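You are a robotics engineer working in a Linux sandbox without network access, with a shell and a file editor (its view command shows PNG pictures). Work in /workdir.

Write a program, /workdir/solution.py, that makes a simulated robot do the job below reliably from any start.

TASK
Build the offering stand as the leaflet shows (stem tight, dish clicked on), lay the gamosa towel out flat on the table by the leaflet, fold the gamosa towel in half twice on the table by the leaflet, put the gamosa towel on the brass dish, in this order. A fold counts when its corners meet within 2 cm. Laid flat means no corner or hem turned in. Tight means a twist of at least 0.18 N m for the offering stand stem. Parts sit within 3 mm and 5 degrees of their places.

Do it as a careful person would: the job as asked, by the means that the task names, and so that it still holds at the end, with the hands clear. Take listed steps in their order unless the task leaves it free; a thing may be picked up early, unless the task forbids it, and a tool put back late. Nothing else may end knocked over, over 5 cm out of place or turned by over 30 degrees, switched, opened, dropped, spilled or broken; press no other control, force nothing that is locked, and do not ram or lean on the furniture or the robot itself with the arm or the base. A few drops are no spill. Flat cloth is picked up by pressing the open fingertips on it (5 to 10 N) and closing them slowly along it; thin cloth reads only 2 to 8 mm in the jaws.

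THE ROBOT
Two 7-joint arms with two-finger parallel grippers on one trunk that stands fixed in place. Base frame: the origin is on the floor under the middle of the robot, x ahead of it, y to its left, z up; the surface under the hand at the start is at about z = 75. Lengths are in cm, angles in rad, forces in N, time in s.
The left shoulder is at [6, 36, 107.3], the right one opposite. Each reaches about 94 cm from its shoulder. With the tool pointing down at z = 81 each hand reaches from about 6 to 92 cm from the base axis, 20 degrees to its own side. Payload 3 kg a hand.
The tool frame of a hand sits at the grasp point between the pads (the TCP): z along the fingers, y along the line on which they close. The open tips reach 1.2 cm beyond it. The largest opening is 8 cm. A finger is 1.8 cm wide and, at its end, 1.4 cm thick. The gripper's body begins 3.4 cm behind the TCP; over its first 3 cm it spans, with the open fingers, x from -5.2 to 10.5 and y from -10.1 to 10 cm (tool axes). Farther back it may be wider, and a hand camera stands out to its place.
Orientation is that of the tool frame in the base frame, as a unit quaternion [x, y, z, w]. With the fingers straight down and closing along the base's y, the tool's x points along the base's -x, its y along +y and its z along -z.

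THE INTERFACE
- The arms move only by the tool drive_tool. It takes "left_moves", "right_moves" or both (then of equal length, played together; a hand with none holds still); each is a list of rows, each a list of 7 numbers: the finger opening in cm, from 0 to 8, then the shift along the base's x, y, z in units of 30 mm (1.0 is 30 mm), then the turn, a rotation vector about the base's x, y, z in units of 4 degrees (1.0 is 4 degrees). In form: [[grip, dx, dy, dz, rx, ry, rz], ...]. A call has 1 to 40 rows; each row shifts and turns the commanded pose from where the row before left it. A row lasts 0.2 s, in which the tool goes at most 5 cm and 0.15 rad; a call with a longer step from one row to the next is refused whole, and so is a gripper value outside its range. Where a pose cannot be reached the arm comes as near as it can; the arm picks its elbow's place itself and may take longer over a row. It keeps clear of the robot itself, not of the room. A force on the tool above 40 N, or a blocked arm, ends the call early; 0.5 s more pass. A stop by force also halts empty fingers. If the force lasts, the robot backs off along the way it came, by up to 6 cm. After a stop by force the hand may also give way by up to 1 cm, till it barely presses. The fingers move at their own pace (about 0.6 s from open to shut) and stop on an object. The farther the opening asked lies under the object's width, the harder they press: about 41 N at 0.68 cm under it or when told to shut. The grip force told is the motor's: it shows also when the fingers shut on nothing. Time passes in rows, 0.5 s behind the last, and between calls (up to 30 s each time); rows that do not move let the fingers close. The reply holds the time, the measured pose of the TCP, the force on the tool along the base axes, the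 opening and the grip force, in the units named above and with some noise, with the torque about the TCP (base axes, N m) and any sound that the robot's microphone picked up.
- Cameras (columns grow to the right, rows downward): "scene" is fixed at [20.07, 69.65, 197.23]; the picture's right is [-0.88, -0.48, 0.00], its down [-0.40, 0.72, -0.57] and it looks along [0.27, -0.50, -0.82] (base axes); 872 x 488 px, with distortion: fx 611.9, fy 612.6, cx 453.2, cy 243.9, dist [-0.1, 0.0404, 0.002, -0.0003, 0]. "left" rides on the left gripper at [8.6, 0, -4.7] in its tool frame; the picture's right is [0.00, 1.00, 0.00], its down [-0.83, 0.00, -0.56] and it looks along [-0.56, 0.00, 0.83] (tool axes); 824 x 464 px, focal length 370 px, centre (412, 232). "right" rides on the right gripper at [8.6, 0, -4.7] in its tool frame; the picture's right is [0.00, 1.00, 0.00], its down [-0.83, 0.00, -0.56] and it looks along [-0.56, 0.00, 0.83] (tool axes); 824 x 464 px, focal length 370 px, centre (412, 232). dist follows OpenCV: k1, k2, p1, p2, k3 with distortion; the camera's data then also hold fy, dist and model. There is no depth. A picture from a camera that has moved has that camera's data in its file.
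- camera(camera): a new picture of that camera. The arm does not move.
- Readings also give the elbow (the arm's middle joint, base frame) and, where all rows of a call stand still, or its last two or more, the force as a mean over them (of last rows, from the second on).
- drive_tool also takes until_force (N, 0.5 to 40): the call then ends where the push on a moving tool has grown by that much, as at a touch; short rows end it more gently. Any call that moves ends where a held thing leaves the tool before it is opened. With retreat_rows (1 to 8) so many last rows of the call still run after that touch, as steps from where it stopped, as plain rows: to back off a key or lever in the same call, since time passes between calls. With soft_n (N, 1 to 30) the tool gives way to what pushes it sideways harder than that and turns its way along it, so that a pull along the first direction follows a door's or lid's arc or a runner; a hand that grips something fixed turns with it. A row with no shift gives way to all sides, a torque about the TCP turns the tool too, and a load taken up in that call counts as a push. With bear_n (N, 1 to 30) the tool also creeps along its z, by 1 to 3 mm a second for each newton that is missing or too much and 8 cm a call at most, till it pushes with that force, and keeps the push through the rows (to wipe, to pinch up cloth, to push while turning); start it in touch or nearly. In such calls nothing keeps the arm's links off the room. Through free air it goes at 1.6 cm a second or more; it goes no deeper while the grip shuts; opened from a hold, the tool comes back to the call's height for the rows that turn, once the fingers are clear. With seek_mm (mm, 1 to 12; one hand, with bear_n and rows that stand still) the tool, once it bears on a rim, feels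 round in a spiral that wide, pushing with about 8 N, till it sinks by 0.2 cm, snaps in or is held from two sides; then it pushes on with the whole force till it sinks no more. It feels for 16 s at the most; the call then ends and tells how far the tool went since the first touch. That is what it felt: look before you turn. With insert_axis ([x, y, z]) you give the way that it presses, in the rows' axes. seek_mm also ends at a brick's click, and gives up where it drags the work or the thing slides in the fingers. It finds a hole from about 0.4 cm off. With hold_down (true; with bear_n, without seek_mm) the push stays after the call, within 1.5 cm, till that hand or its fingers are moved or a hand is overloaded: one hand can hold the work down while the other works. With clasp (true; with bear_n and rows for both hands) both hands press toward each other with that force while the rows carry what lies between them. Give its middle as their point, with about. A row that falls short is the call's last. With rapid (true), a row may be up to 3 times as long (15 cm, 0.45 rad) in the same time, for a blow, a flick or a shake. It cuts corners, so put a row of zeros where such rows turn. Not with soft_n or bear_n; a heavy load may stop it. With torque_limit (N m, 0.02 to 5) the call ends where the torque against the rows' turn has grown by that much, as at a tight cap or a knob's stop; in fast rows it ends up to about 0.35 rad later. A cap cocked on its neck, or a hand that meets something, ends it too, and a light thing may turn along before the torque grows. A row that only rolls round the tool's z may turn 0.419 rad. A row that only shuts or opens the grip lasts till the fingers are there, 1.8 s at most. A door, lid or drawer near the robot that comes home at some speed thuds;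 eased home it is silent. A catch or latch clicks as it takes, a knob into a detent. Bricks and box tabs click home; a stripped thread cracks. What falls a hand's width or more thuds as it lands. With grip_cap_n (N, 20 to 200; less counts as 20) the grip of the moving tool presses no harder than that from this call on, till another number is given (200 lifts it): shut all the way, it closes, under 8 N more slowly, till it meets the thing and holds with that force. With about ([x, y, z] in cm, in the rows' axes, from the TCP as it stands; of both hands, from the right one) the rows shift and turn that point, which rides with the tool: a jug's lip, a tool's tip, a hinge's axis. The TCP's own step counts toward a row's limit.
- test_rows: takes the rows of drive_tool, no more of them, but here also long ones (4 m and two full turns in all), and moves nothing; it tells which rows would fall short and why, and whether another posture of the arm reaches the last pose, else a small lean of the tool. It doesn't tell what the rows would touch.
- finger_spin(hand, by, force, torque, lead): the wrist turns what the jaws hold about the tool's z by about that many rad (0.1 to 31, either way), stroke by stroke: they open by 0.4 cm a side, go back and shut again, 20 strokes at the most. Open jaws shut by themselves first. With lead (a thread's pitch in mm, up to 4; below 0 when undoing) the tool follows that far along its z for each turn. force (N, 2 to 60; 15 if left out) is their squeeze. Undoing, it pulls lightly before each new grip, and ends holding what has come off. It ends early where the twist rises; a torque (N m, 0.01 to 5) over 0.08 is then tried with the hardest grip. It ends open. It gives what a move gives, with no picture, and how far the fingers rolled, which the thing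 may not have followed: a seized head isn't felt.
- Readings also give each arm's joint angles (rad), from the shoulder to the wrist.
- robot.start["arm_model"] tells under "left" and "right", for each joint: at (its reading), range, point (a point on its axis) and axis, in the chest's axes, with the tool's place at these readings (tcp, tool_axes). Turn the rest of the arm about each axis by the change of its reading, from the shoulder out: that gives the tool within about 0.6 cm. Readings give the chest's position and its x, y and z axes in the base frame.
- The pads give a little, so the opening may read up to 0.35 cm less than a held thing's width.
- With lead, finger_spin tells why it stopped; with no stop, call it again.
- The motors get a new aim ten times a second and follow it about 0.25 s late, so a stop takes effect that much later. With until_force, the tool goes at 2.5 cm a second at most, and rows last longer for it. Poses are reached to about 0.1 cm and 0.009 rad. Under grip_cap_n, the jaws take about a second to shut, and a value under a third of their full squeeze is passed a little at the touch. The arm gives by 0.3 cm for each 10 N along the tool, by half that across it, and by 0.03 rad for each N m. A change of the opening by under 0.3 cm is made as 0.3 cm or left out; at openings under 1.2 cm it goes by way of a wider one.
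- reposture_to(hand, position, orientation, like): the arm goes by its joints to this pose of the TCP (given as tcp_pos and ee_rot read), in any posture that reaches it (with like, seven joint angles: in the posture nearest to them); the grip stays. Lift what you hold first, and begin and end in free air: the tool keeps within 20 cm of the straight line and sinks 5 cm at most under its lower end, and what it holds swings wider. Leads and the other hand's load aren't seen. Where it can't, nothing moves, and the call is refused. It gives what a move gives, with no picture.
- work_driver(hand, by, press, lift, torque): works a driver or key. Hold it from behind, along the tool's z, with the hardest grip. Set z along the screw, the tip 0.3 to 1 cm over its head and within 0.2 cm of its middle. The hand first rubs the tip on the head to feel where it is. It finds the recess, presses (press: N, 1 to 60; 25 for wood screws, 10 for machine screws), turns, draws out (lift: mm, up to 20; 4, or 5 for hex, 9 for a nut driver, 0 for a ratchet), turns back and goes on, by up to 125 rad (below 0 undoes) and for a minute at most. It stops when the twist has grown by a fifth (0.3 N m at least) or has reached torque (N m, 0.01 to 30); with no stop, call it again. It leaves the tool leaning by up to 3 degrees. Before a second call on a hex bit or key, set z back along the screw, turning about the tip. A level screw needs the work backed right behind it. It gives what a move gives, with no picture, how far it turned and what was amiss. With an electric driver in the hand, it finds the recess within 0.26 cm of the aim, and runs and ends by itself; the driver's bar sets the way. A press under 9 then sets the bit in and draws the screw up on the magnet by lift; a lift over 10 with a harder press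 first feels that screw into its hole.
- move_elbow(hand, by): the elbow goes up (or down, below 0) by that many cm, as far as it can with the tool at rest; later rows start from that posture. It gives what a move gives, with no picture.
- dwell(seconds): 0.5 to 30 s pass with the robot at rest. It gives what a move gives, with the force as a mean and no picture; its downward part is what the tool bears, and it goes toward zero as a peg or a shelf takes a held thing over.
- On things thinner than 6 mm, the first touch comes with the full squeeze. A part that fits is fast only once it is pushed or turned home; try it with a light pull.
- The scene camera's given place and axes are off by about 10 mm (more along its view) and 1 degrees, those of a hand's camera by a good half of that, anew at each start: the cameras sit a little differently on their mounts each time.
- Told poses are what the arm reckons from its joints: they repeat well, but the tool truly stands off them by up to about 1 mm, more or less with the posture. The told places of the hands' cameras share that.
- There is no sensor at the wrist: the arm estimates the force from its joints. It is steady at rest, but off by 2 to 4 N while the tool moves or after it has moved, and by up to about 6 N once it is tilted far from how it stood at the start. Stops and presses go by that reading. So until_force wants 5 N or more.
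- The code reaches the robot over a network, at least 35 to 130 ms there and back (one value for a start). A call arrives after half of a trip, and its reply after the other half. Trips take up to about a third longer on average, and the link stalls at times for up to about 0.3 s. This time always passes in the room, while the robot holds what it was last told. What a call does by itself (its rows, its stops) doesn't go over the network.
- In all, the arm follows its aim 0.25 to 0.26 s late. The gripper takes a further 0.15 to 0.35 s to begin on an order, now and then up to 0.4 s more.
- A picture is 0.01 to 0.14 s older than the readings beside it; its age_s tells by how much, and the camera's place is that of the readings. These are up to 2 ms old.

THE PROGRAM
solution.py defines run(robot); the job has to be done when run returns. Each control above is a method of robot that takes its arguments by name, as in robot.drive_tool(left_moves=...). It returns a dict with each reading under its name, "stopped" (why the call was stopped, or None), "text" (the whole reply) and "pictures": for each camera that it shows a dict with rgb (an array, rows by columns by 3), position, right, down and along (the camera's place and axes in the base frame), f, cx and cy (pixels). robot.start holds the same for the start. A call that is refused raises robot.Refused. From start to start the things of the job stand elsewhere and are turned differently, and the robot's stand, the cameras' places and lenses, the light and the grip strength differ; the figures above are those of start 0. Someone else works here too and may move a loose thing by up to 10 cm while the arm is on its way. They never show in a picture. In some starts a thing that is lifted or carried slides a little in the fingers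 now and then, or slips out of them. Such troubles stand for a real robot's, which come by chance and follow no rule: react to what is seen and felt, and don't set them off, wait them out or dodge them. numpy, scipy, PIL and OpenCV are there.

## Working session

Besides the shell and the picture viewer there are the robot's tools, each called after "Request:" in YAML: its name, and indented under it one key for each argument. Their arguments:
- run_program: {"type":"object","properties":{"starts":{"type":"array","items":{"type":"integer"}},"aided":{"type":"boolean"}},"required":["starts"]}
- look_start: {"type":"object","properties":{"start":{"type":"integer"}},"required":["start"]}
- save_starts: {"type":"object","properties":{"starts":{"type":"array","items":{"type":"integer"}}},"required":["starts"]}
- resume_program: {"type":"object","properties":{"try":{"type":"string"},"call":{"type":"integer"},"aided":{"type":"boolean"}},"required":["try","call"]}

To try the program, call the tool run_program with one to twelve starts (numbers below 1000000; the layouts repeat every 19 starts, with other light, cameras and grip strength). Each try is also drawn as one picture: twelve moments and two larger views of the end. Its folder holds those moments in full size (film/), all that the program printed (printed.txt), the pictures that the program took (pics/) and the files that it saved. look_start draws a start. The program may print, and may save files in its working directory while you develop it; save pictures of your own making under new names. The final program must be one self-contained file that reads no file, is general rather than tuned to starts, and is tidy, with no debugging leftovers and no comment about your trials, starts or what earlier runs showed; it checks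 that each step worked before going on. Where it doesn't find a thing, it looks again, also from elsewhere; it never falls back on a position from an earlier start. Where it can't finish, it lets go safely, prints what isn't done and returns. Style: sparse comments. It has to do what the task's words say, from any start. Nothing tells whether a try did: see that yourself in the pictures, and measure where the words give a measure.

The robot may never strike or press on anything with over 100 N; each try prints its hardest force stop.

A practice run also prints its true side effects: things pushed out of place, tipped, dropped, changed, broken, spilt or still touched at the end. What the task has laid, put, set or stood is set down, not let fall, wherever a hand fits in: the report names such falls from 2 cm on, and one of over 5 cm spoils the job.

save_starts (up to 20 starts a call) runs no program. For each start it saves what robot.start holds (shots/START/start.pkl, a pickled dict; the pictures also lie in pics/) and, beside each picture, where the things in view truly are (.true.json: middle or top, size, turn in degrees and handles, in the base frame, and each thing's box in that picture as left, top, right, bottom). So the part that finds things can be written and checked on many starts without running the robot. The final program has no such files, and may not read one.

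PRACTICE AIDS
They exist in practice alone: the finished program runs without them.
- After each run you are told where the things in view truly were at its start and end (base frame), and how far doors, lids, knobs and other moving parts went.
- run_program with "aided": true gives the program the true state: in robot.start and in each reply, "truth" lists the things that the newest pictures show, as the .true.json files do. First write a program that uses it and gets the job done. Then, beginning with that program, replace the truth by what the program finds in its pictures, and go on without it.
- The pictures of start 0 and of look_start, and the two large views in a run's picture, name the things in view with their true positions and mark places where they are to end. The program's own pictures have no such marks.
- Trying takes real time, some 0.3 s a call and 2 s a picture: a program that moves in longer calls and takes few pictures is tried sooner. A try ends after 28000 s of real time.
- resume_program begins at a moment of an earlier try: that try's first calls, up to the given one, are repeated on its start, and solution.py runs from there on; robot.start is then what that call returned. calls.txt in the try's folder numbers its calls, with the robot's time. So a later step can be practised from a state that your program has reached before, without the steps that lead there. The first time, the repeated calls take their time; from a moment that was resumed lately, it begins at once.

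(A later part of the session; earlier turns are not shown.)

```bash
cd /workdir/dev; ls; wc -l src/*; cat src/a_motion.py
```

```text
base0.py
build.sh
crop.py
e1.py
e10.py
e11.py
e12.py
e13.py
e14.py
e15.py
e16.py
e17.py
e18.py
e19.py
e2.py
e20.py
e21.py
e22.py
e23.py
e24.py
e25.py
e26.py
e27.py
e28.py
e29.py
e3.py
e30.py
e31.py
e32.py
e33.py
e34.py
e35.py
e36.py
e4.py
e5.py
e6.py
e7.py
e8.py
e9.py
last.sh
mkres.py
mont.py
offl.py
src
t_ba.py
t_cal.py
t_cl2.py
t_cls.py
t_col.py
t_d3.py
t_d4.py
t_d5.py
t_dia.py
t_dish.py
t_dish2.py
t_fing.py
t_m.py
t_parts.py
t_pat.py
t_pat2.py
t_rz.py
t_sh.py
t_st.py
t_tab.py
t_v.py
t_w.py
t_x.py
t_z.py
x_collect.py
x_e1.py
x_e2.py
x_e3.py
x_full.py
x_hook.py
x_res.py
x_stand.py
x_survey_old.py
x_tow.py
  298 src/a_motion.py
  160 src/b_view.py
   34 src/c_survey.py
  115 src/d_parts.py
  380 src/e_stand.py
  131 src/f_cloth.py
  429 src/g_towel.py
   16 src/h_run.py
 1563 total
"""Builds the offering stand, lays the gamosa flat, folds it twice and puts it on the dish.

After a first survey everything is reckoned in the table's frame: the origin lies under the middle
of its near edge, x points to the leaflet, y to the left. Lengths are in cm.
"""
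import itertools
import math
from contextlib import suppress
from math import radians as rad

import cv2
import numpy as np
from scipy.optimize import least_squares, minimize
from scipy.spatial.transform import Rotation

TABLE = 75.0
HALF_WIDTH = 42.0
LEAFLET = 37.8
TIP = 1.23
CAMERA_AT = np.array([8.6, 0.0, -4.7])
CAMERA_LEAN = rad(34.2)
PAD_CORNER = np.array([0.9, 4.92, 0.92])
FINGER_ROW = 320
UP = np.array([0.0, 0.0, 1.0])
DOWN = np.diag([-1.0, 1.0, -1.0])


class Trouble(Exception):
    """A step did not work out and may be tried again."""


class Slip(Trouble):
    """Something left the fingers."""


class Stuck(Exception):
    """The job cannot go on."""


def norm(v):
    return float(np.linalg.norm(v))


def unit(v):
    return np.asarray(v, float) / max(norm(v), 1e-9)


def at(xy, z):
    xy = np.asarray(xy, float)[..., :2]
    return np.concatenate([xy, np.full_like(xy[..., :1], z)], -1)


def heading(angle):
    return np.stack([np.cos(angle), np.sin(angle)], -1)


def around(count):
    return heading(np.arange(count) * math.tau / count)


def angle_of(v):
    return math.atan2(v[1], v[0])


def left_of(v):
    return np.array([-v[1], v[0]])


def wrap(angle, near=0.0):
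    return near + (angle - near + math.pi) % math.tau - math.pi


def turned(vector):
    return Rotation.from_rotvec(vector).as_matrix()


def grid(low, high, step):
    return np.stack(np.meshgrid(*(np.arange(a, b + step / 2, step) for a, b in zip(low, high)), indexing='ij'), -1)


def ramp(value, low, high):
    return np.clip((value - low) / (high - low), 0, 1)


class Pose:
    """A TCP place, a yaw (from the camera toward the fingers) and a lean (the level vector, in rad, that the fingers point to)."""

    def __init__(self, pos, yaw, lean=(0.0, 0.0)):
        self.pos, self.yaw, self.lean = np.array(pos, float), float(yaw), np.array(lean, float)

    @classmethod
    def of(cls, pos, rot, near):
        lean = unit(rot[:2, 2]) * math.acos(np.clip(-rot[2, 2], -1, 1))
        rest = cls(pos, 0, lean).rot.T @ rot
        return cls(pos, wrap(-math.atan2(rest[1, 0], rest[0, 0]), near), lean)

    @property
    def rot(self):
        return turned([self.lean[1], -self.lean[0], 0]) @ turned(UP * self.yaw) @ DOWN

    def to(self, pos):
        return Pose(pos, self.yaw, self.lean)

    def moved(self, shift):
        return self.to(self.pos + shift)

    def level(self, z):
        return self.to(at(self.pos, z))

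    def toward(self, other, part):
        return Pose(*(a + (b - a) * part for a, b in
                      ((self.pos, other.pos), (self.yaw, other.yaw), (self.lean, other.lean))))


def viewpoint(eye, yaw, tilt):
    """The pose that puts the hand camera at eye, looking tilt away from straight down toward yaw."""
    pose = Pose(eye, yaw, heading(yaw) * (tilt - CAMERA_LEAN))
    return pose.moved(-pose.rot @ CAMERA_AT)


class Hand:
    def __init__(self, rig, name):
        self.rig, self.name = rig, name
        self.side = 1 if name == 'left' else -1
        self.grip, self.yaw = 8.0, 0.0
        self.mount, self.balance, self.bias = np.zeros(6), np.ones(3), np.zeros(3)

    def reading(self, key):
        return self.rig.state[f'{self.name}_{key}']

    @property
    def pos(self):
        return self.rig.local(self.reading('tcp_pos')) + self.bias

    @property
    def rot(self):
        return self.rig.axes.T @ Rotation.from_quat(self.reading('ee_rot')).as_matrix()

    @property
    def pose(self):
        return Pose.of(self.pos, self.rot, self.yaw)

    @property
    def gap(self):
        return self.reading('finger_gap')

    @property
    def force(self):
        return self.rig.axes.T @ self.rig.state.get(f'{self.name}_mean force', self.reading('force'))

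    @property
    def shoulder(self):
        return self.rig.local([6.0, 36.0 * self.side, 107.3])

    def bearing(self, pos):
        return angle_of(pos[:2] - self.shoulder[:2])

    def easy_yaw(self, pos):
        """The yaw at which the wrist is in the middle of its range."""
        return self.bearing(pos) - self.side * rad(45)

    def stretch(self, pose):
        """How far the wrist is from the shoulder; the arm spans about 72."""
        axis = pose.rot[:, 2]
        offset = pose.pos - 20.7 * axis - self.shoulder
        return math.hypot(offset @ axis, norm(np.cross(offset, axis)) - 8.8)

    def reaching(self, pose, limit=68.0, out=None):
        """The pose, leant away from the shoulder or in a given direction as far as the reach needs."""
        out = heading(self.bearing(pose.pos)) if out is None else out
        for extra in np.radians(np.arange(0, 70, 2)):
            leant = Pose(pose.pos, pose.yaw, pose.lean + out * extra)
            if self.stretch(leant) < limit:
                break
        return leant

    def move(self, *way, **options):
        return self.rig.move({self: way}, **options)

    def can(self, *way):
        return self.rig.can({self: way})

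    def way_to(self, pose, height):
        now = self.pose
        return now.level(max(now.pos[2], height)), pose.level(max(pose.pos[2], height)), pose

    def rise(self, z):
        """Goes up to z, giving up some of its lean and yaw where the arm needs that."""
        now = self.pose
        if now.pos[2] > z - 0.5:
            return
        for ease, shift in itertools.product((0, 0.25, 0.6, 1), (0, 6, -6)):
            goal = now.toward(Pose(now.pos, self.easy_yaw(now.pos)), ease).to(at(now.pos[:2] + shift * heading(self.bearing(now.pos)), z))
            if self.can(goal):
                return self.move(goal, step=3)
        self.rig.call('move_elbow', hand=self.name, by=10)
        self.move(now.level(z))

    def straighten(self, place, z=104):
        """Lifts the hand and brings the arm to its usual posture over a place."""
        self.rise(z - 2)
        pose = Pose(at(place, z), self.easy_yaw(place))
        pose = self.reaching(pose.moved(at(heading(self.bearing(place)), 0) * max(40 - self.stretch(pose), 0)))
        self.rig.call('reposture_to', hand=self.name, position=(self.rig.origin + self.rig.axes @ pose.pos).tolist(),
                      orientation=Rotation.from_matrix(self.rig.axes @ pose.rot).as_quat().tolist(),
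                      like=[0.1, 0.0, 0.1, 2.0, 0.0, 1.1, -0.8])
        self.yaw = pose.yaw

    def park(self):
        self.straighten(self.rig.local([42, 42 * self.side, 0]), 114)

    def settle(self, pose):
        for _ in range(3):
            self.move(pose, step=2)
            if norm(self.pos - pose.pos) < 0.06:
                break

    def touch(self, shift, force=5, step=0.4):
        """Moves until something is felt; tells whether it was."""
        return bool(self.move(self.pose.moved(shift), step=step, until_force=force)['stopped'])

    def stay(self, rows=1, **options):
        return self.rig.drive({self: [[self.grip] + [0.0] * 6] * rows}, **options)

    def open(self, grip):
        self.grip = grip
        return self.stay()

    def look(self):
        picture = self.rig.call('camera', camera=self.name)['pictures'][self.name]
        return View(picture, self)


class Rig:
    def __init__(self, robot):
        self.robot, self.state = robot, robot.start
        self.origin, self.axes = np.zeros(3), np.eye(3)
        self.left, self.right = self.hands = Hand(self, 'left'), Hand(self, 'right')

    def local(self, point):
        return (np.asarray(point, float) - self.origin) @ self.axes

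    def adopt_frame(self, origin, yaw):
        self.origin, self.axes = at(origin, 0), turned(UP * yaw)
        for hand in self.hands:
            hand.yaw -= yaw

    def call(self, control, **arguments):
        try:
            reply = getattr(self.robot, control)(**arguments)
        except self.robot.Refused as refusal:
            raise Trouble(f'{control} was refused: {refusal}')
        if 'left_tcp_pos' in reply:
            self.state = reply
        return reply

    def row(self, grip, a, b):
        spin = Rotation.from_matrix(b.rot @ a.rot.T).as_rotvec(degrees=True)
        return [float(v) for v in (grip, *self.axes @ (b.pos - a.pos) / 3, *self.axes @ spin / 4)]

    def paths(self, ways, step, turn):
        paths = {hand: [hand.pose] for hand in ways}
        for goals in zip(*ways.values()):
            legs = [(path, path[-1], goal) for path, goal in zip(paths.values(), goals)]
            count = max(math.ceil(max(norm(b.pos - a.pos) / step, (abs(b.yaw - a.yaw) + norm(b.lean - a.lean)) / turn) - 0.01)
                        for _, a, b in legs)
            for path, a, b in legs:
                path += [a.toward(b, (i + 1) / count) for i in range(count)]
        return {hand: path if len(path) > 1 else path * 2 for hand, path in paths.items()}

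    def rows(self, paths):
        return {hand: [self.row(hand.grip, a, b) for a, b in zip(path, path[1:])] for hand, path in paths.items()}

    def can(self, ways):
        rows = self.rows(self.paths(ways, 25, 0.7))
        return 'fall short' not in self.call('test_rows', **{f'{hand.name}_moves': rows[hand] for hand in rows})['text']

    def drive(self, rows, **options):
        reply = self.call('drive_tool', **{f'{hand.name}_moves': rows[hand] for hand in rows}, **options)
        stop = reply['stopped'] or ''
        if 'left the tool' in stop:
            raise Slip('it slipped out of the fingers')
        if 'passed its limit' in stop or 'blocked' in stop:
            raise Trouble('the arm met something')
        if 'out of reach' in reply['text']:
            raise Trouble('a pose was out of reach')
        return reply

    def move(self, ways, step=4.0, turn=0.14, **options):
        paths = self.paths(ways, step, turn)
        for first in range(0, len(next(iter(paths.values()))) - 1, 40):
            part = {hand: path[first:first + 41] for hand, path in paths.items()}
            for hand, path in part.items():
                hand.yaw = (min(pose.yaw for pose in path) + max(pose.yaw for pose in path)) / 2
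            reply = self.drive(self.rows(part), **options)
            if reply['stopped']:
                break
        return reply
```

```bash
cd /workdir/dev; cat src/g_towel.py
```

```text
def gaze(hand, place, height, yaw=0.0):
    """A picture of a place on the table from above, or from as far out as the arm reaches."""
    for back in range(0, 40, 3):
        pose = viewpoint(at(place - back * heading(yaw), TABLE + height), yaw, rad(10) + math.atan2(back, height))
        if hand.stretch(pose) < 68:
            break
    hand.grip = 8
    hand.move(*hand.way_to(pose, 0))
    return hand.look()


class Towel:
    """Lays the towel flat with a long hem toward the robot, folds it twice and puts it on the dish."""
    LENGTH, WIDTH = 41.2, 26.3
    DISH_FLOOR = 91.55
    FLAP = 4.9

    def __init__(self, rig, dish):
        self.rig, self.dish = rig, dish
        self.left, self.right = rig.hands
        self.near = max(3.5, self.left.shoulder[0] + 29)
        self.tolerance = 1.8

    def go(self, hand, *way, **options):
        return hand.move(*(hand.reaching(pose) for pose in way), **options)

    def carry(self, middles, apart, yaw, **options):
        """Moves the hands side by side along a way of their middle, their cameras turned outward by yaw."""
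        square = angle_of(apart) - math.pi / 2
        self.rig.move({hand: [hand.reaching(Pose(middle + hand.side * at(apart, 0) / 2, square - hand.side * yaw), 70) for middle in middles]
                       for hand in self.rig.hands}, **options)

    def in_line(self, middle, apart):
        """Poses for the left hand beyond the right one, which leans back to keep the wrists apart."""
        out = unit(apart)
        far = self.left.reaching(Pose(middle + at(apart, 0) / 2, angle_of(out)), 70, out)
        near = self.right.reaching(Pose(middle - at(apart, 0) / 2, far.yaw, far.lean + rad(14) * out), 70.5)
        return {self.left: far, self.right: near}

    def holding(self, *hands):
        if min(hand.gap for hand in hands) < 0.08:
            raise Trouble('the cloth is not in the fingers')

    def pinch(self, poses):
        """Presses open fingertips on the cloth under their poses and closes them along it; tells whether that held."""
        for hand, pose in poses.items():
            hand.grip = 4.4
            hand.move(pose, step=2.5)
            hand.settle(pose)
            hand.touch(-6 * UP, force=6, step=0.5)
            hand.grip = 0
        self.rig.drive({hand: [[grip] + [0.0] * 6 for grip in (4.4, 4.4, 4.4, 4.4, 3.3, 2.3, 1.3, 0.0, 0.0)] for hand in poses}, bear_n=7)
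        self.rig.move({hand: [hand.pose.moved(2.5 * UP)] for hand in poses}, step=1)
        return min(hand.gap for hand in poses) > 0.08

    def fits(self, hand, pose):
        """Whether a hand can work under a pose: within reach, on the table and clear of the leaflet and the dish."""
        pose = pose.level(TABLE + TIP)
        points = hand_points(pose, 5)
        return (pose.pos[0] > 2.5 and abs(pose.pos[1]) < HALF_WIDTH - 2.5 and 20 < hand.stretch(pose) < 71
                and (points[:, 0] < LEAFLET - 1 + 0.3 * (points[:, 2] - TABLE)).all()
                and np.linalg.norm(points[:, :2] - self.dish, axis=1).min() > 17.5)

    def over(self, hand, corner, inset=3.3, height=6):
        spot = corner.tip + inset * corner.inward
        easy = hand.easy_yaw(spot)
        return Pose(at(spot, TABLE + height), easy + np.clip(wrap(angle_of(corner.inward) - easy), -rad(158), rad(158)))

    def pinch_corner(self, hand, corner):
        for inset in (3.3, 3.5, 3.8, 4.2):
            hand.grip = 8
            self.go(hand, *hand.way_to(self.over(hand, corner, inset, 16), 0))
            corner = next((other for other in Sheet(hand.look(), corner.tip - 12, corner.tip + 12).corners(0.25)
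                           if other.side == corner.side and norm(other.tip - corner.tip) < 3), None)
            if corner is None:
                break
            if self.pinch({hand: self.over(hand, corner, inset)}):
                return
        raise Trouble('the corner was not caught')

    def trail(self, yaw):
        """Lets the towel hang from the left hand and draws it out along the table."""
        left, x = self.left, 15
        self.go(left, left.pose.level(max(left.pos[2], 104)), Pose((x, 6, 124), yaw), Pose((x, -3, 124), yaw), step=3)
        self.rig.call('dwell', seconds=1)
        self.go(left, *(Pose((x, y, z), yaw) for y, z in ((2, 117), (21, 103), (39, 95))), step=2)
        self.holding(left)

    def turn_out(self, sheet):
        """Lifts the trailing end and lays it away from the robot, which brings the side of the long hem on top."""
        left, right = self.left.pos, self.right
        away = np.linalg.norm(sheet.cloth - left[:2], axis=1)
        end = sheet.cloth[abs(away - away.max() + 3.5) < 0.5].mean(0)
        if not self.pinch({right: right.reaching(Pose(at(end, TABLE + 6), angle_of(left[:2] - end)), 71)}):
            return
        start = Pose(left + unit(np.array([9, end[1], 101]) - left) * (norm(right.pos - left) - 2), rad(90))
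        self.go(right, start, step=2.5)
        if right.touch(unit(start.pos - left) * (43 - norm(start.pos - left)), force=6, step=0.4):
            right.move(right.pose.moved(unit(left - right.pos)))
        span = norm(right.pos - left)
        self.holding(*self.rig.hands)
        self.go(right, *(Pose((x, left[1] - math.sqrt(span ** 2 - (x - left[0]) ** 2 - (z - left[2]) ** 2), z), rad(90))
                         for x, z in ((7, 98), (14, 91), (21, 84), (26, 79.5))), step=1.5)
        right.open(7)
        right.move(right.pose.level(96))

    def second_corner(self):
        """Finds the corner at the other end of the long hem that the left hand holds."""
        for turns_left in (3, 2, 1, 0):
            sheet = Sheet(gaze(self.right, np.array([16, 13]), 34, rad(70)))
            for corner in sheet.corners():
                toward = self.left.pos - at(corner.tip, TABLE)
                if corner.side < 0 and 26 < norm(toward) < 41 and corner.hem @ unit(toward[:2]) > 0.5:
                    return corner
            if turns_left:
                self.turn_out(sheet)
        raise Trouble('no second corner showed')

    def tauten(self, most):
        """Draws the hands apart in small steps till the cloth between them is just taut."""
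        left, right = self.left, self.right
        apart, pulls = unit(left.pos - right.pos), []
        while norm(left.pos - right.pos) < most and not (pulls and pulls[-1] > pulls[0] + 4.5):
            step = {hand: self.rig.row(0, hand.pose, hand.pose.moved(hand.side * 0.25 * apart)) for hand in self.rig.hands}
            self.rig.drive({hand: [row] for hand, row in step.items()})
            pulls.append((right.force - left.force) @ apart / 2)
            self.holding(left, right)
        return norm(left.pos - right.pos)

    def let_go(self, grip=7.0):
        """Opens both hands at once, in the air, so that the pleats spring flat."""
        for hand in self.rig.hands:
            hand.grip = grip
        self.rig.drive({hand: [[grip] + [0.0] * 6] * 2 for hand in self.rig.hands})

    def withdraw(self):
        self.rig.move({hand: [hand.pose.level(86), hand.reaching(hand.pose.moved([0, 3 if hand.side > 0 else -12, 0]).level(104), 70)]
                       for hand in self.rig.hands})
        self.right.park()

    def smooth(self):
        """Strokes the two corners that were just let go outward with the shut fingertips."""
        hands = self.rig.hands
        outward = {hand: unit([-1, hand.side, 0]) for hand in hands}
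        self.rig.move({hand: [hand.pose.moved(outward[hand] + 2 * UP)] for hand in hands})
        for hand in hands:
            hand.open(0)
            hand.move(hand.pose.level(TABLE + 3))
            hand.touch(-3 * UP, force=5, step=0.4)
        self.rig.move({hand: [hand.pose.moved(1.8 * outward[hand])] for hand in hands}, step=0.3, bear_n=4)

    def lay(self):
        near = self.near
        y = next((y for y in np.arange(18, 12, -0.5)
                  if self.left.stretch(self.left.reaching(Pose((near + 27.5, y + 19, 101), 0), 70)) < 70.5), 12)
        span = min(norm(self.left.pos - self.right.pos) - 2, 33)
        self.carry([np.array([near + 12, y + 2, 106])], (0, span), rad(45), step=2.5)
        span = self.tauten(39)
        self.carry([np.array([near + x, y, z]) for x, z in ((26, 104), (27.5, 101))], (0, span), rad(45), step=2)
        self.rig.call('dwell', seconds=1)
        self.carry([np.array([near + x, y, z]) for x, z in ((20, 92), (8.5, 81), (4.5, 79))], (0, span), rad(45), step=1.5)
        self.let_go()
        self.smooth()
        self.withdraw()

    def drop_off(self, *hands):
        """Sets down what the hands hold, away from the table's edges."""
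        middle = np.mean([hand.pos for hand in hands], 0)
        shift = at(np.clip(middle[:2], (12, 4), (22, 32)), 80) - middle
        self.rig.move({hand: [hand.reaching(Pose(hand.pos + shift * [1, 1, down], hand.pose.yaw)) for down in (0.5, 1)] for hand in hands}, step=2)
        self.let_go()

    def take_anywhere(self, hand, sheet, level, usable):
        """Pinches the towel as far out as is usable."""
        spots = sheet.points[cv2.erode(sheet.mask.astype(np.uint8), disc(5)) > 0][::30]
        poses = [Pose(at(spot, level + 8), hand.easy_yaw(spot) + rad(45) * hand.side) for spot in spots]
        poses = sorted(filter(usable, poses), key=lambda pose: -norm(pose.pos[:2] - sheet.cloth.mean(0)))
        for pose in poses[:40:10]:
            self.go(hand, *hand.way_to(pose, level + 14))
            if self.pinch({hand: pose}):
                return True
        return False

    def fetch(self):
        """Brings the towel back from the dish or from the right side of the table."""
        hand = self.right
        self.left.park()
        view = gaze(hand, self.dish + [-6, 8], 50)
        if not (self.take_anywhere(hand, Sheet(view, self.dish - 17, self.dish + 17, self.DISH_FLOOR + 0.4), self.DISH_FLOOR,
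                                   lambda pose: norm(pose.pos[:2] - self.dish) < 9.5)
                or self.take_anywhere(hand, Sheet(view, (-2, -HALF_WIDTH), (LEAFLET, 20)), TABLE, lambda pose: self.fits(hand, pose))):
            raise Trouble('the towel was not found within reach')
        self.go(hand, hand.pose.level(hand.pos[2] + 22), Pose((15, 8, 112), 0), step=2)
        self.drop_off(hand)
        hand.park()

    def shuffle(self, sheet, corners):
        """Draws the towel out anew, so that other corners may show."""
        if corners:
            self.pinch_corner(self.left, corners[0])
        elif not self.take_anywhere(self.left, sheet, TABLE, lambda pose: self.fits(self.left, pose)):
            return self.fetch()
        self.trail(rad(70))
        self.drop_off(self.left)

    def unfurl(self, sheet, corners):
        """Takes the two corners of a long hem and lays the towel out by them, if a corner offers itself."""
        lefts, rights = ([corner for corner in corners if self.fits(hand, self.over(hand, corner))] for hand in self.rig.hands)
        firsts = [corner for corner in lefts if corner.side > 0]
        pairs = [(a, b) for a in firsts for b in rights if b.side < 0 and 28 < a.tip[1] - b.tip[1] < 43
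                 and min(a.hem @ unit(b.tip - a.tip), b.hem @ unit(a.tip - b.tip)) > 0.8]
        if pairs:
            for hand, corner in zip(self.rig.hands, pairs[0]):
                self.pinch_corner(hand, corner)
        elif firsts:
            self.pinch_corner(self.left, firsts[0])
            self.trail(0)
            self.pinch_corner(self.right, self.second_corner())
        else:
            return self.shuffle(sheet, lefts)
        self.lay()

    def flat_tips(self, sheet, corners):
        """The four tips from near left round to far left, if the towel lies flat with a long hem toward the robot."""
        quad = [corner for direction in ((-1, 1), (-1, -1), (1, -1), (1, 1)) for corner in corners
                if norm(corner.tip - sheet.tip(direction)) < 1.5]
        if len(quad) == 4:
            tips, inner = (np.array([corner.tip + inset * corner.inward for corner in quad]) for inset in (0, 2))
            sides = np.roll(tips, -1, 0) - tips
            if (abs(np.linalg.norm(sides, axis=1) - [self.LENGTH, self.WIDTH] * 2).max() < 1.5 and abs(sides[0, 0]) < 6
                    and sheet.amount(sheet.mask, np.linspace(inner, np.roll(inner, -1, 0), 40)).min() > 0.5):
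                return list(tips)

    def spread(self):
        for _ in range(10):
            try:
                sheet = Sheet(gaze(self.left, np.array([self.near + 13, 17]), 46))
                corners = sheet.corners()
                tips = self.flat_tips(sheet, corners)
                if tips:
                    return sheet, tips
                self.unfurl(sheet, corners)
            except Trouble as trouble:
                print(f'Could not lay the towel flat: {trouble}.')
                self.recover()
        raise Stuck('lay the towel flat')

    def recover(self):
        holders = [hand for hand in self.rig.hands if hand.grip == 0 and hand.gap > 0.08]
        with suppress(Trouble):
            if self.right in holders and norm(self.right.pos[:2] - self.dish) < 14:
                self.go(self.right, Pose(at(self.dish, self.DISH_FLOOR + 4), self.right.pose.yaw), step=2)
            elif holders and max(hand.pos[2] for hand in holders) > TABLE + 6:
                self.drop_off(*holders)
        self.let_go()
        for hand in self.rig.hands[::-1]:
            hand.park()

    def check(self, tips, what):
        miss = max(norm(a - b) for a, b in itertools.combinations(tips, 2))
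        if miss > self.tolerance:
            raise Trouble(f'the corners {what} are {miss:.1f} cm apart')

    def fold_across(self, sheet, tips):
        """Lifts the towel by the middles of its long hems, so that the halves hang together, and drags it down again."""
        left, right = hands = self.rig.hands
        x = self.near + 13

        def trace(*way):
            poses = [self.in_line(middle, apart) for middle, apart in way]
            self.rig.move({hand: [pair[hand] for pair in poses] for hand in hands}, step=1.2)
            self.holding(*hands)

        across = unit(tips[2] + tips[3] - tips[0] - tips[1])
        near, far = sheet.hem_middle(tips[:2], across), sheet.hem_middle(tips[2:], -across)
        middle, apart = (near + far) / 2, far - near - 5.6 * across
        poses = self.in_line(at(middle, TABLE + 4), apart)
        self.go(left, poses[left].moved([0, 18, 0]).level(108))
        right.bias += at(near - Sheet(gaze(right, near - [0, 4], 34)).hem_middle(tips[:2], across), 0)
        self.go(right, poses[right].moved([0, -15, 0]).level(105))
        self.rig.move({hand: [hand.reaching(pose.moved([0, 8 * hand.side, 3]))] for hand, pose in poses.items()})
        if not self.pinch(poses):
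            raise Trouble('the middle of the towel was not caught')
        apart = (left.pos - right.pos)[:2]
        square = np.array([norm(apart), 0])
        trace((at(middle, 98), apart), (np.array([x, -5, 98]), square))
        self.rig.call('dwell', seconds=1)
        trace(*((np.array([x, y, z]), square) for y, z in ((-4, 95.5), (3, 92), (11, 86), (19, 81.5), (21.5, 80))))
        self.let_go(4)
        self.withdraw()
        return np.array([x, 13])

    def scoop(self, edges, inward, thickness):
        """Takes all layers at an edge: the inner fingers pin them while the outer ones come in from the bare table."""
        def pose(hand, gap):
            roll = thickness * (0.05 + 0.7 / (max(gap, 1.3) + 1.4))
            return Pose(at(edges[hand] + inward * (self.FLAP - gap / 2), TABLE + 3), angle_of(inward) - hand.side * math.pi / 2, inward * roll)

        gaps = *np.linspace(self.FLAP + 0.4, 1.3, 4).tolist(), 0.0
        starts = {hand: pose(hand, gaps[0]) for hand in edges}
        self.left.grip = self.right.grip = gaps[0]
        self.rig.move({hand: [hand.reaching(start.moved([0, 8 * hand.side, 0]).level(104)), start.moved(3 * UP)] for hand, start in starts.items()})
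        for hand, start in starts.items():
            hand.settle(start)
            hand.touch(-3 * UP, force=5, step=0.5)
        for before, gap in zip(gaps, gaps[1:]):
            rows = {hand: [self.rig.row(gap, pose(hand, before), pose(hand, before).toward(pose(hand, gap), 0.5))] * 2
                    + [[gap] + [0.0] * 6] * (1 if gap else 3) for hand in edges}
            with suppress(Trouble):
                self.rig.drive(rows, bear_n=8)
        self.left.grip = self.right.grip = 0
        self.rig.move({hand: [hand.pose.moved(2.5 * UP)] for hand in edges}, step=1)

    def pair(self, sheet, hem, end):
        """The tips of both layers at a corner of the first fold; a hidden one is as much shorter as the top one is longer."""
        outer, top = sheet.stack(hem, end)
        hidden = 2 * max((sheet.edge(top + 3 * end, hem) - outer) @ hem - 20.5, 0) * ((top - outer) @ hem < 0.5)
        self.check([top, outer + hidden * hem], 'of the first fold')
        return outer, top, outer + hidden * hem

    def take_hem(self, middle):
        """Scoops up the near hem at both ends; tells how its tips lie from the right hand, along the hem and the end."""
        for thickness in (0.22, 0.28, 0.16):
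            sheet = Sheet(gaze(self.left, middle, 36), z=TABLE + 0.25)
            end = unit(sheet.tip((1, -1)) - sheet.tip((-1, -1)))
            self.pair(sheet, left_of(end), -end)
            tips = np.array(self.pair(sheet, left_of(end), end))
            edges = {hand: sheet.edge(tips[0] + reach * left_of(end) + 3 * end, -end) for hand, reach in zip(self.rig.hands, (17.4, 4))}
            hem = unit(edges[self.left] - edges[self.right])
            self.scoop(edges, -left_of(hem), thickness)
            if self.left.gap > 0.15 and self.right.gap > 0.34:
                return (tips - edges[self.right]) @ np.array([hem, -left_of(hem)]).T - [0, self.FLAP]
            self.let_go()
            self.withdraw()
        raise Trouble('a layer stayed on the table')

    def fold_along(self, middle):
        """Lifts the doubled towel by its near hem, drags the far half into its place and brings the hem back onto it."""
        left, right = self.rig.hands
        held = self.take_hem(middle)
        middle, apart = (left.pos + right.pos) / 2 + [5, 0, 0], (left.pos - right.pos)[:2]
        x, y, span = self.near - 1, 11, norm(apart)
        self.carry([at(middle, 88), at(middle, 100.5)], apart, rad(90), step=1.5)
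        self.carry([np.array([x, y, 100.5])], (0, span), rad(90), step=1.5)
        self.rig.call('dwell', seconds=1)
        self.carry([np.array([x + ahead, y, z]) for ahead, z in ((1, 98), (8, 94), (16, 88.5), (24, 84), (17, 84.5))], (0, span), rad(90), step=1)
        self.holding(left, right)
        sheet = Sheet(right.look(), (x, y - 17), (x + 16, y), TABLE + 0.25)
        lower = sheet.stack(np.array([0, 1]), np.array([1, 0]))
        hem = sheet.top_corner((1, 0)).hem
        axes = np.array([hem, -left_of(hem)])
        goal = lower[0] - held[0] @ axes + span / 2 * hem
        self.carry([at(goal + 3 * axes[1], 82.5), at(goal, 80.5)], span * hem, rad(90), step=1)
        self.holding(left, right)
        self.let_go()
        self.withdraw()
        place = lower[0] + [10.3, 6.6] @ axes
        top = Sheet(gaze(left, place - [2, 4], 26), place - 16, place + 16, TABLE + 0.4).top_corner((1, 0)).tip
        self.check([*lower, top, top + (held[2] - held[1]) @ axes], 'of the second fold')
        left.park()
        return place

    def push_out(self, corner):
        """Pushes the packet by its long crease, turning it, till its corners stand out over the table's edge."""
        hand = self.right
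        for _ in range(3):
            turn = rad(55) - angle_of(corner.hem)
            spin = turned(UP * turn)[:2, :2]
            middle = corner.tip + 10.3 * corner.hem + 6.6 * corner.end
            way = heading(angle_of(corner.end) + turn / 2)
            shift = -way * max((middle + spin @ (corner.tip - middle))[0] + 4, 0) / way[0]
            finger = middle + 6.6 * corner.end + np.clip(43 * turn / (norm(shift) + 0.1), -5.5, 5.5) * corner.hem
            start = Pose(at(finger + 2.5 * corner.end, TABLE + 3), angle_of(corner.end))
            hand.grip = 5
            self.go(hand, *hand.way_to(start, 83))
            hand.touch(-3 * UP, step=0.5)
            z = hand.pos[2] + 0.2
            hand.move(start.level(z), start.to(at(finger + 0.5 * corner.end, z)),
                      Pose(at(middle + shift + spin @ (finger - middle), z), start.yaw + turn), step=0.4, turn=0.04)
            hand.move(hand.pose.moved([1, 0, 6]))
            corner = Sheet(gaze(hand, middle + shift - [5, 3], 22), middle - 16, middle + 16, TABLE + 0.4).top_corner((1, 0))
            if corner.tip[0] < -3.2:
                return corner
        raise Trouble('the packet did not slide to the edge')

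    def clamp(self, corner):
        """Takes the overhanging corners by their faces, coming in along the table's edge."""
        hand, aim = self.right, heading(rad(15))
        spot = corner.tip + unit(aim + corner.inward) * (-0.8 - corner.tip[0]) / unit(aim + corner.inward)[0]
        grasp = Pose(at(spot, TABLE + 2.8), rad(105), aim * rad(60))
        hand.grip = 5
        beside = grasp.moved([-0.5, -7, -2.8])
        hand.move(*hand.way_to(beside, 90))
        hand.move(grasp.moved([0, 0, -2.8]), grasp, step=0.6)
        hand.open(0)
        hand.stay(2)
        if hand.gap < 0.3:
            raise Trouble('not all layers are in the fingers')

    def offer(self, place):
        """Takes the packet by its corners and draws it over the rim onto the dish."""
        hand = self.right
        sheet = Sheet(gaze(hand, place - [2, 5], 26), place - 16, place + 16, TABLE + 0.4)
        self.clamp(self.push_out(sheet.top_corner((1, 0))))
        start, (x, y) = hand.pose, self.dish + [1.5, 0]
        self.go(hand, start.moved([2, 0, 7]), Pose((12, start.pos[1], 101), start.yaw),
                Pose((x, y + 26, 113), math.pi), step=1.5, turn=0.1)
        self.holding(hand)
        self.go(hand, *(Pose((x, y + ahead, z), math.pi, (0, rad(lean)))
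                        for ahead, z, lean in ((12, 111, 0), (1.5, 103.5, 10), (-7.5, 95.5, 20))), step=1.2)
        self.holding(hand)
        hand.open(4)
        hand.move(hand.pose.moved([0, -3, 4]), hand.pose.level(106), step=1.5)
        sheet = Sheet(gaze(hand, self.dish, 45), self.dish - 17, self.dish + 17, self.DISH_FLOOR + 0.4)
        corner = sheet.top_corner((1, 1))
        if norm(corner.tip + 10.3 * corner.hem + 6.6 * corner.end - self.dish) > 6:
            raise Trouble('the packet is not in the middle of the dish')

    def serve(self):
        """Folds are undone and made anew if their corners miss, with more patience at first than later."""
        for self.tolerance in (1.8, 1.9, 2.0, 2.5, 4.0):
            try:
                return self.offer(self.fold_along(self.fold_across(*self.spread())))
            except Trouble as trouble:
                print(f'Starting over with the towel: {trouble}.')
                self.recover()
        raise Stuck('fold the towel and put it on the dish')
```

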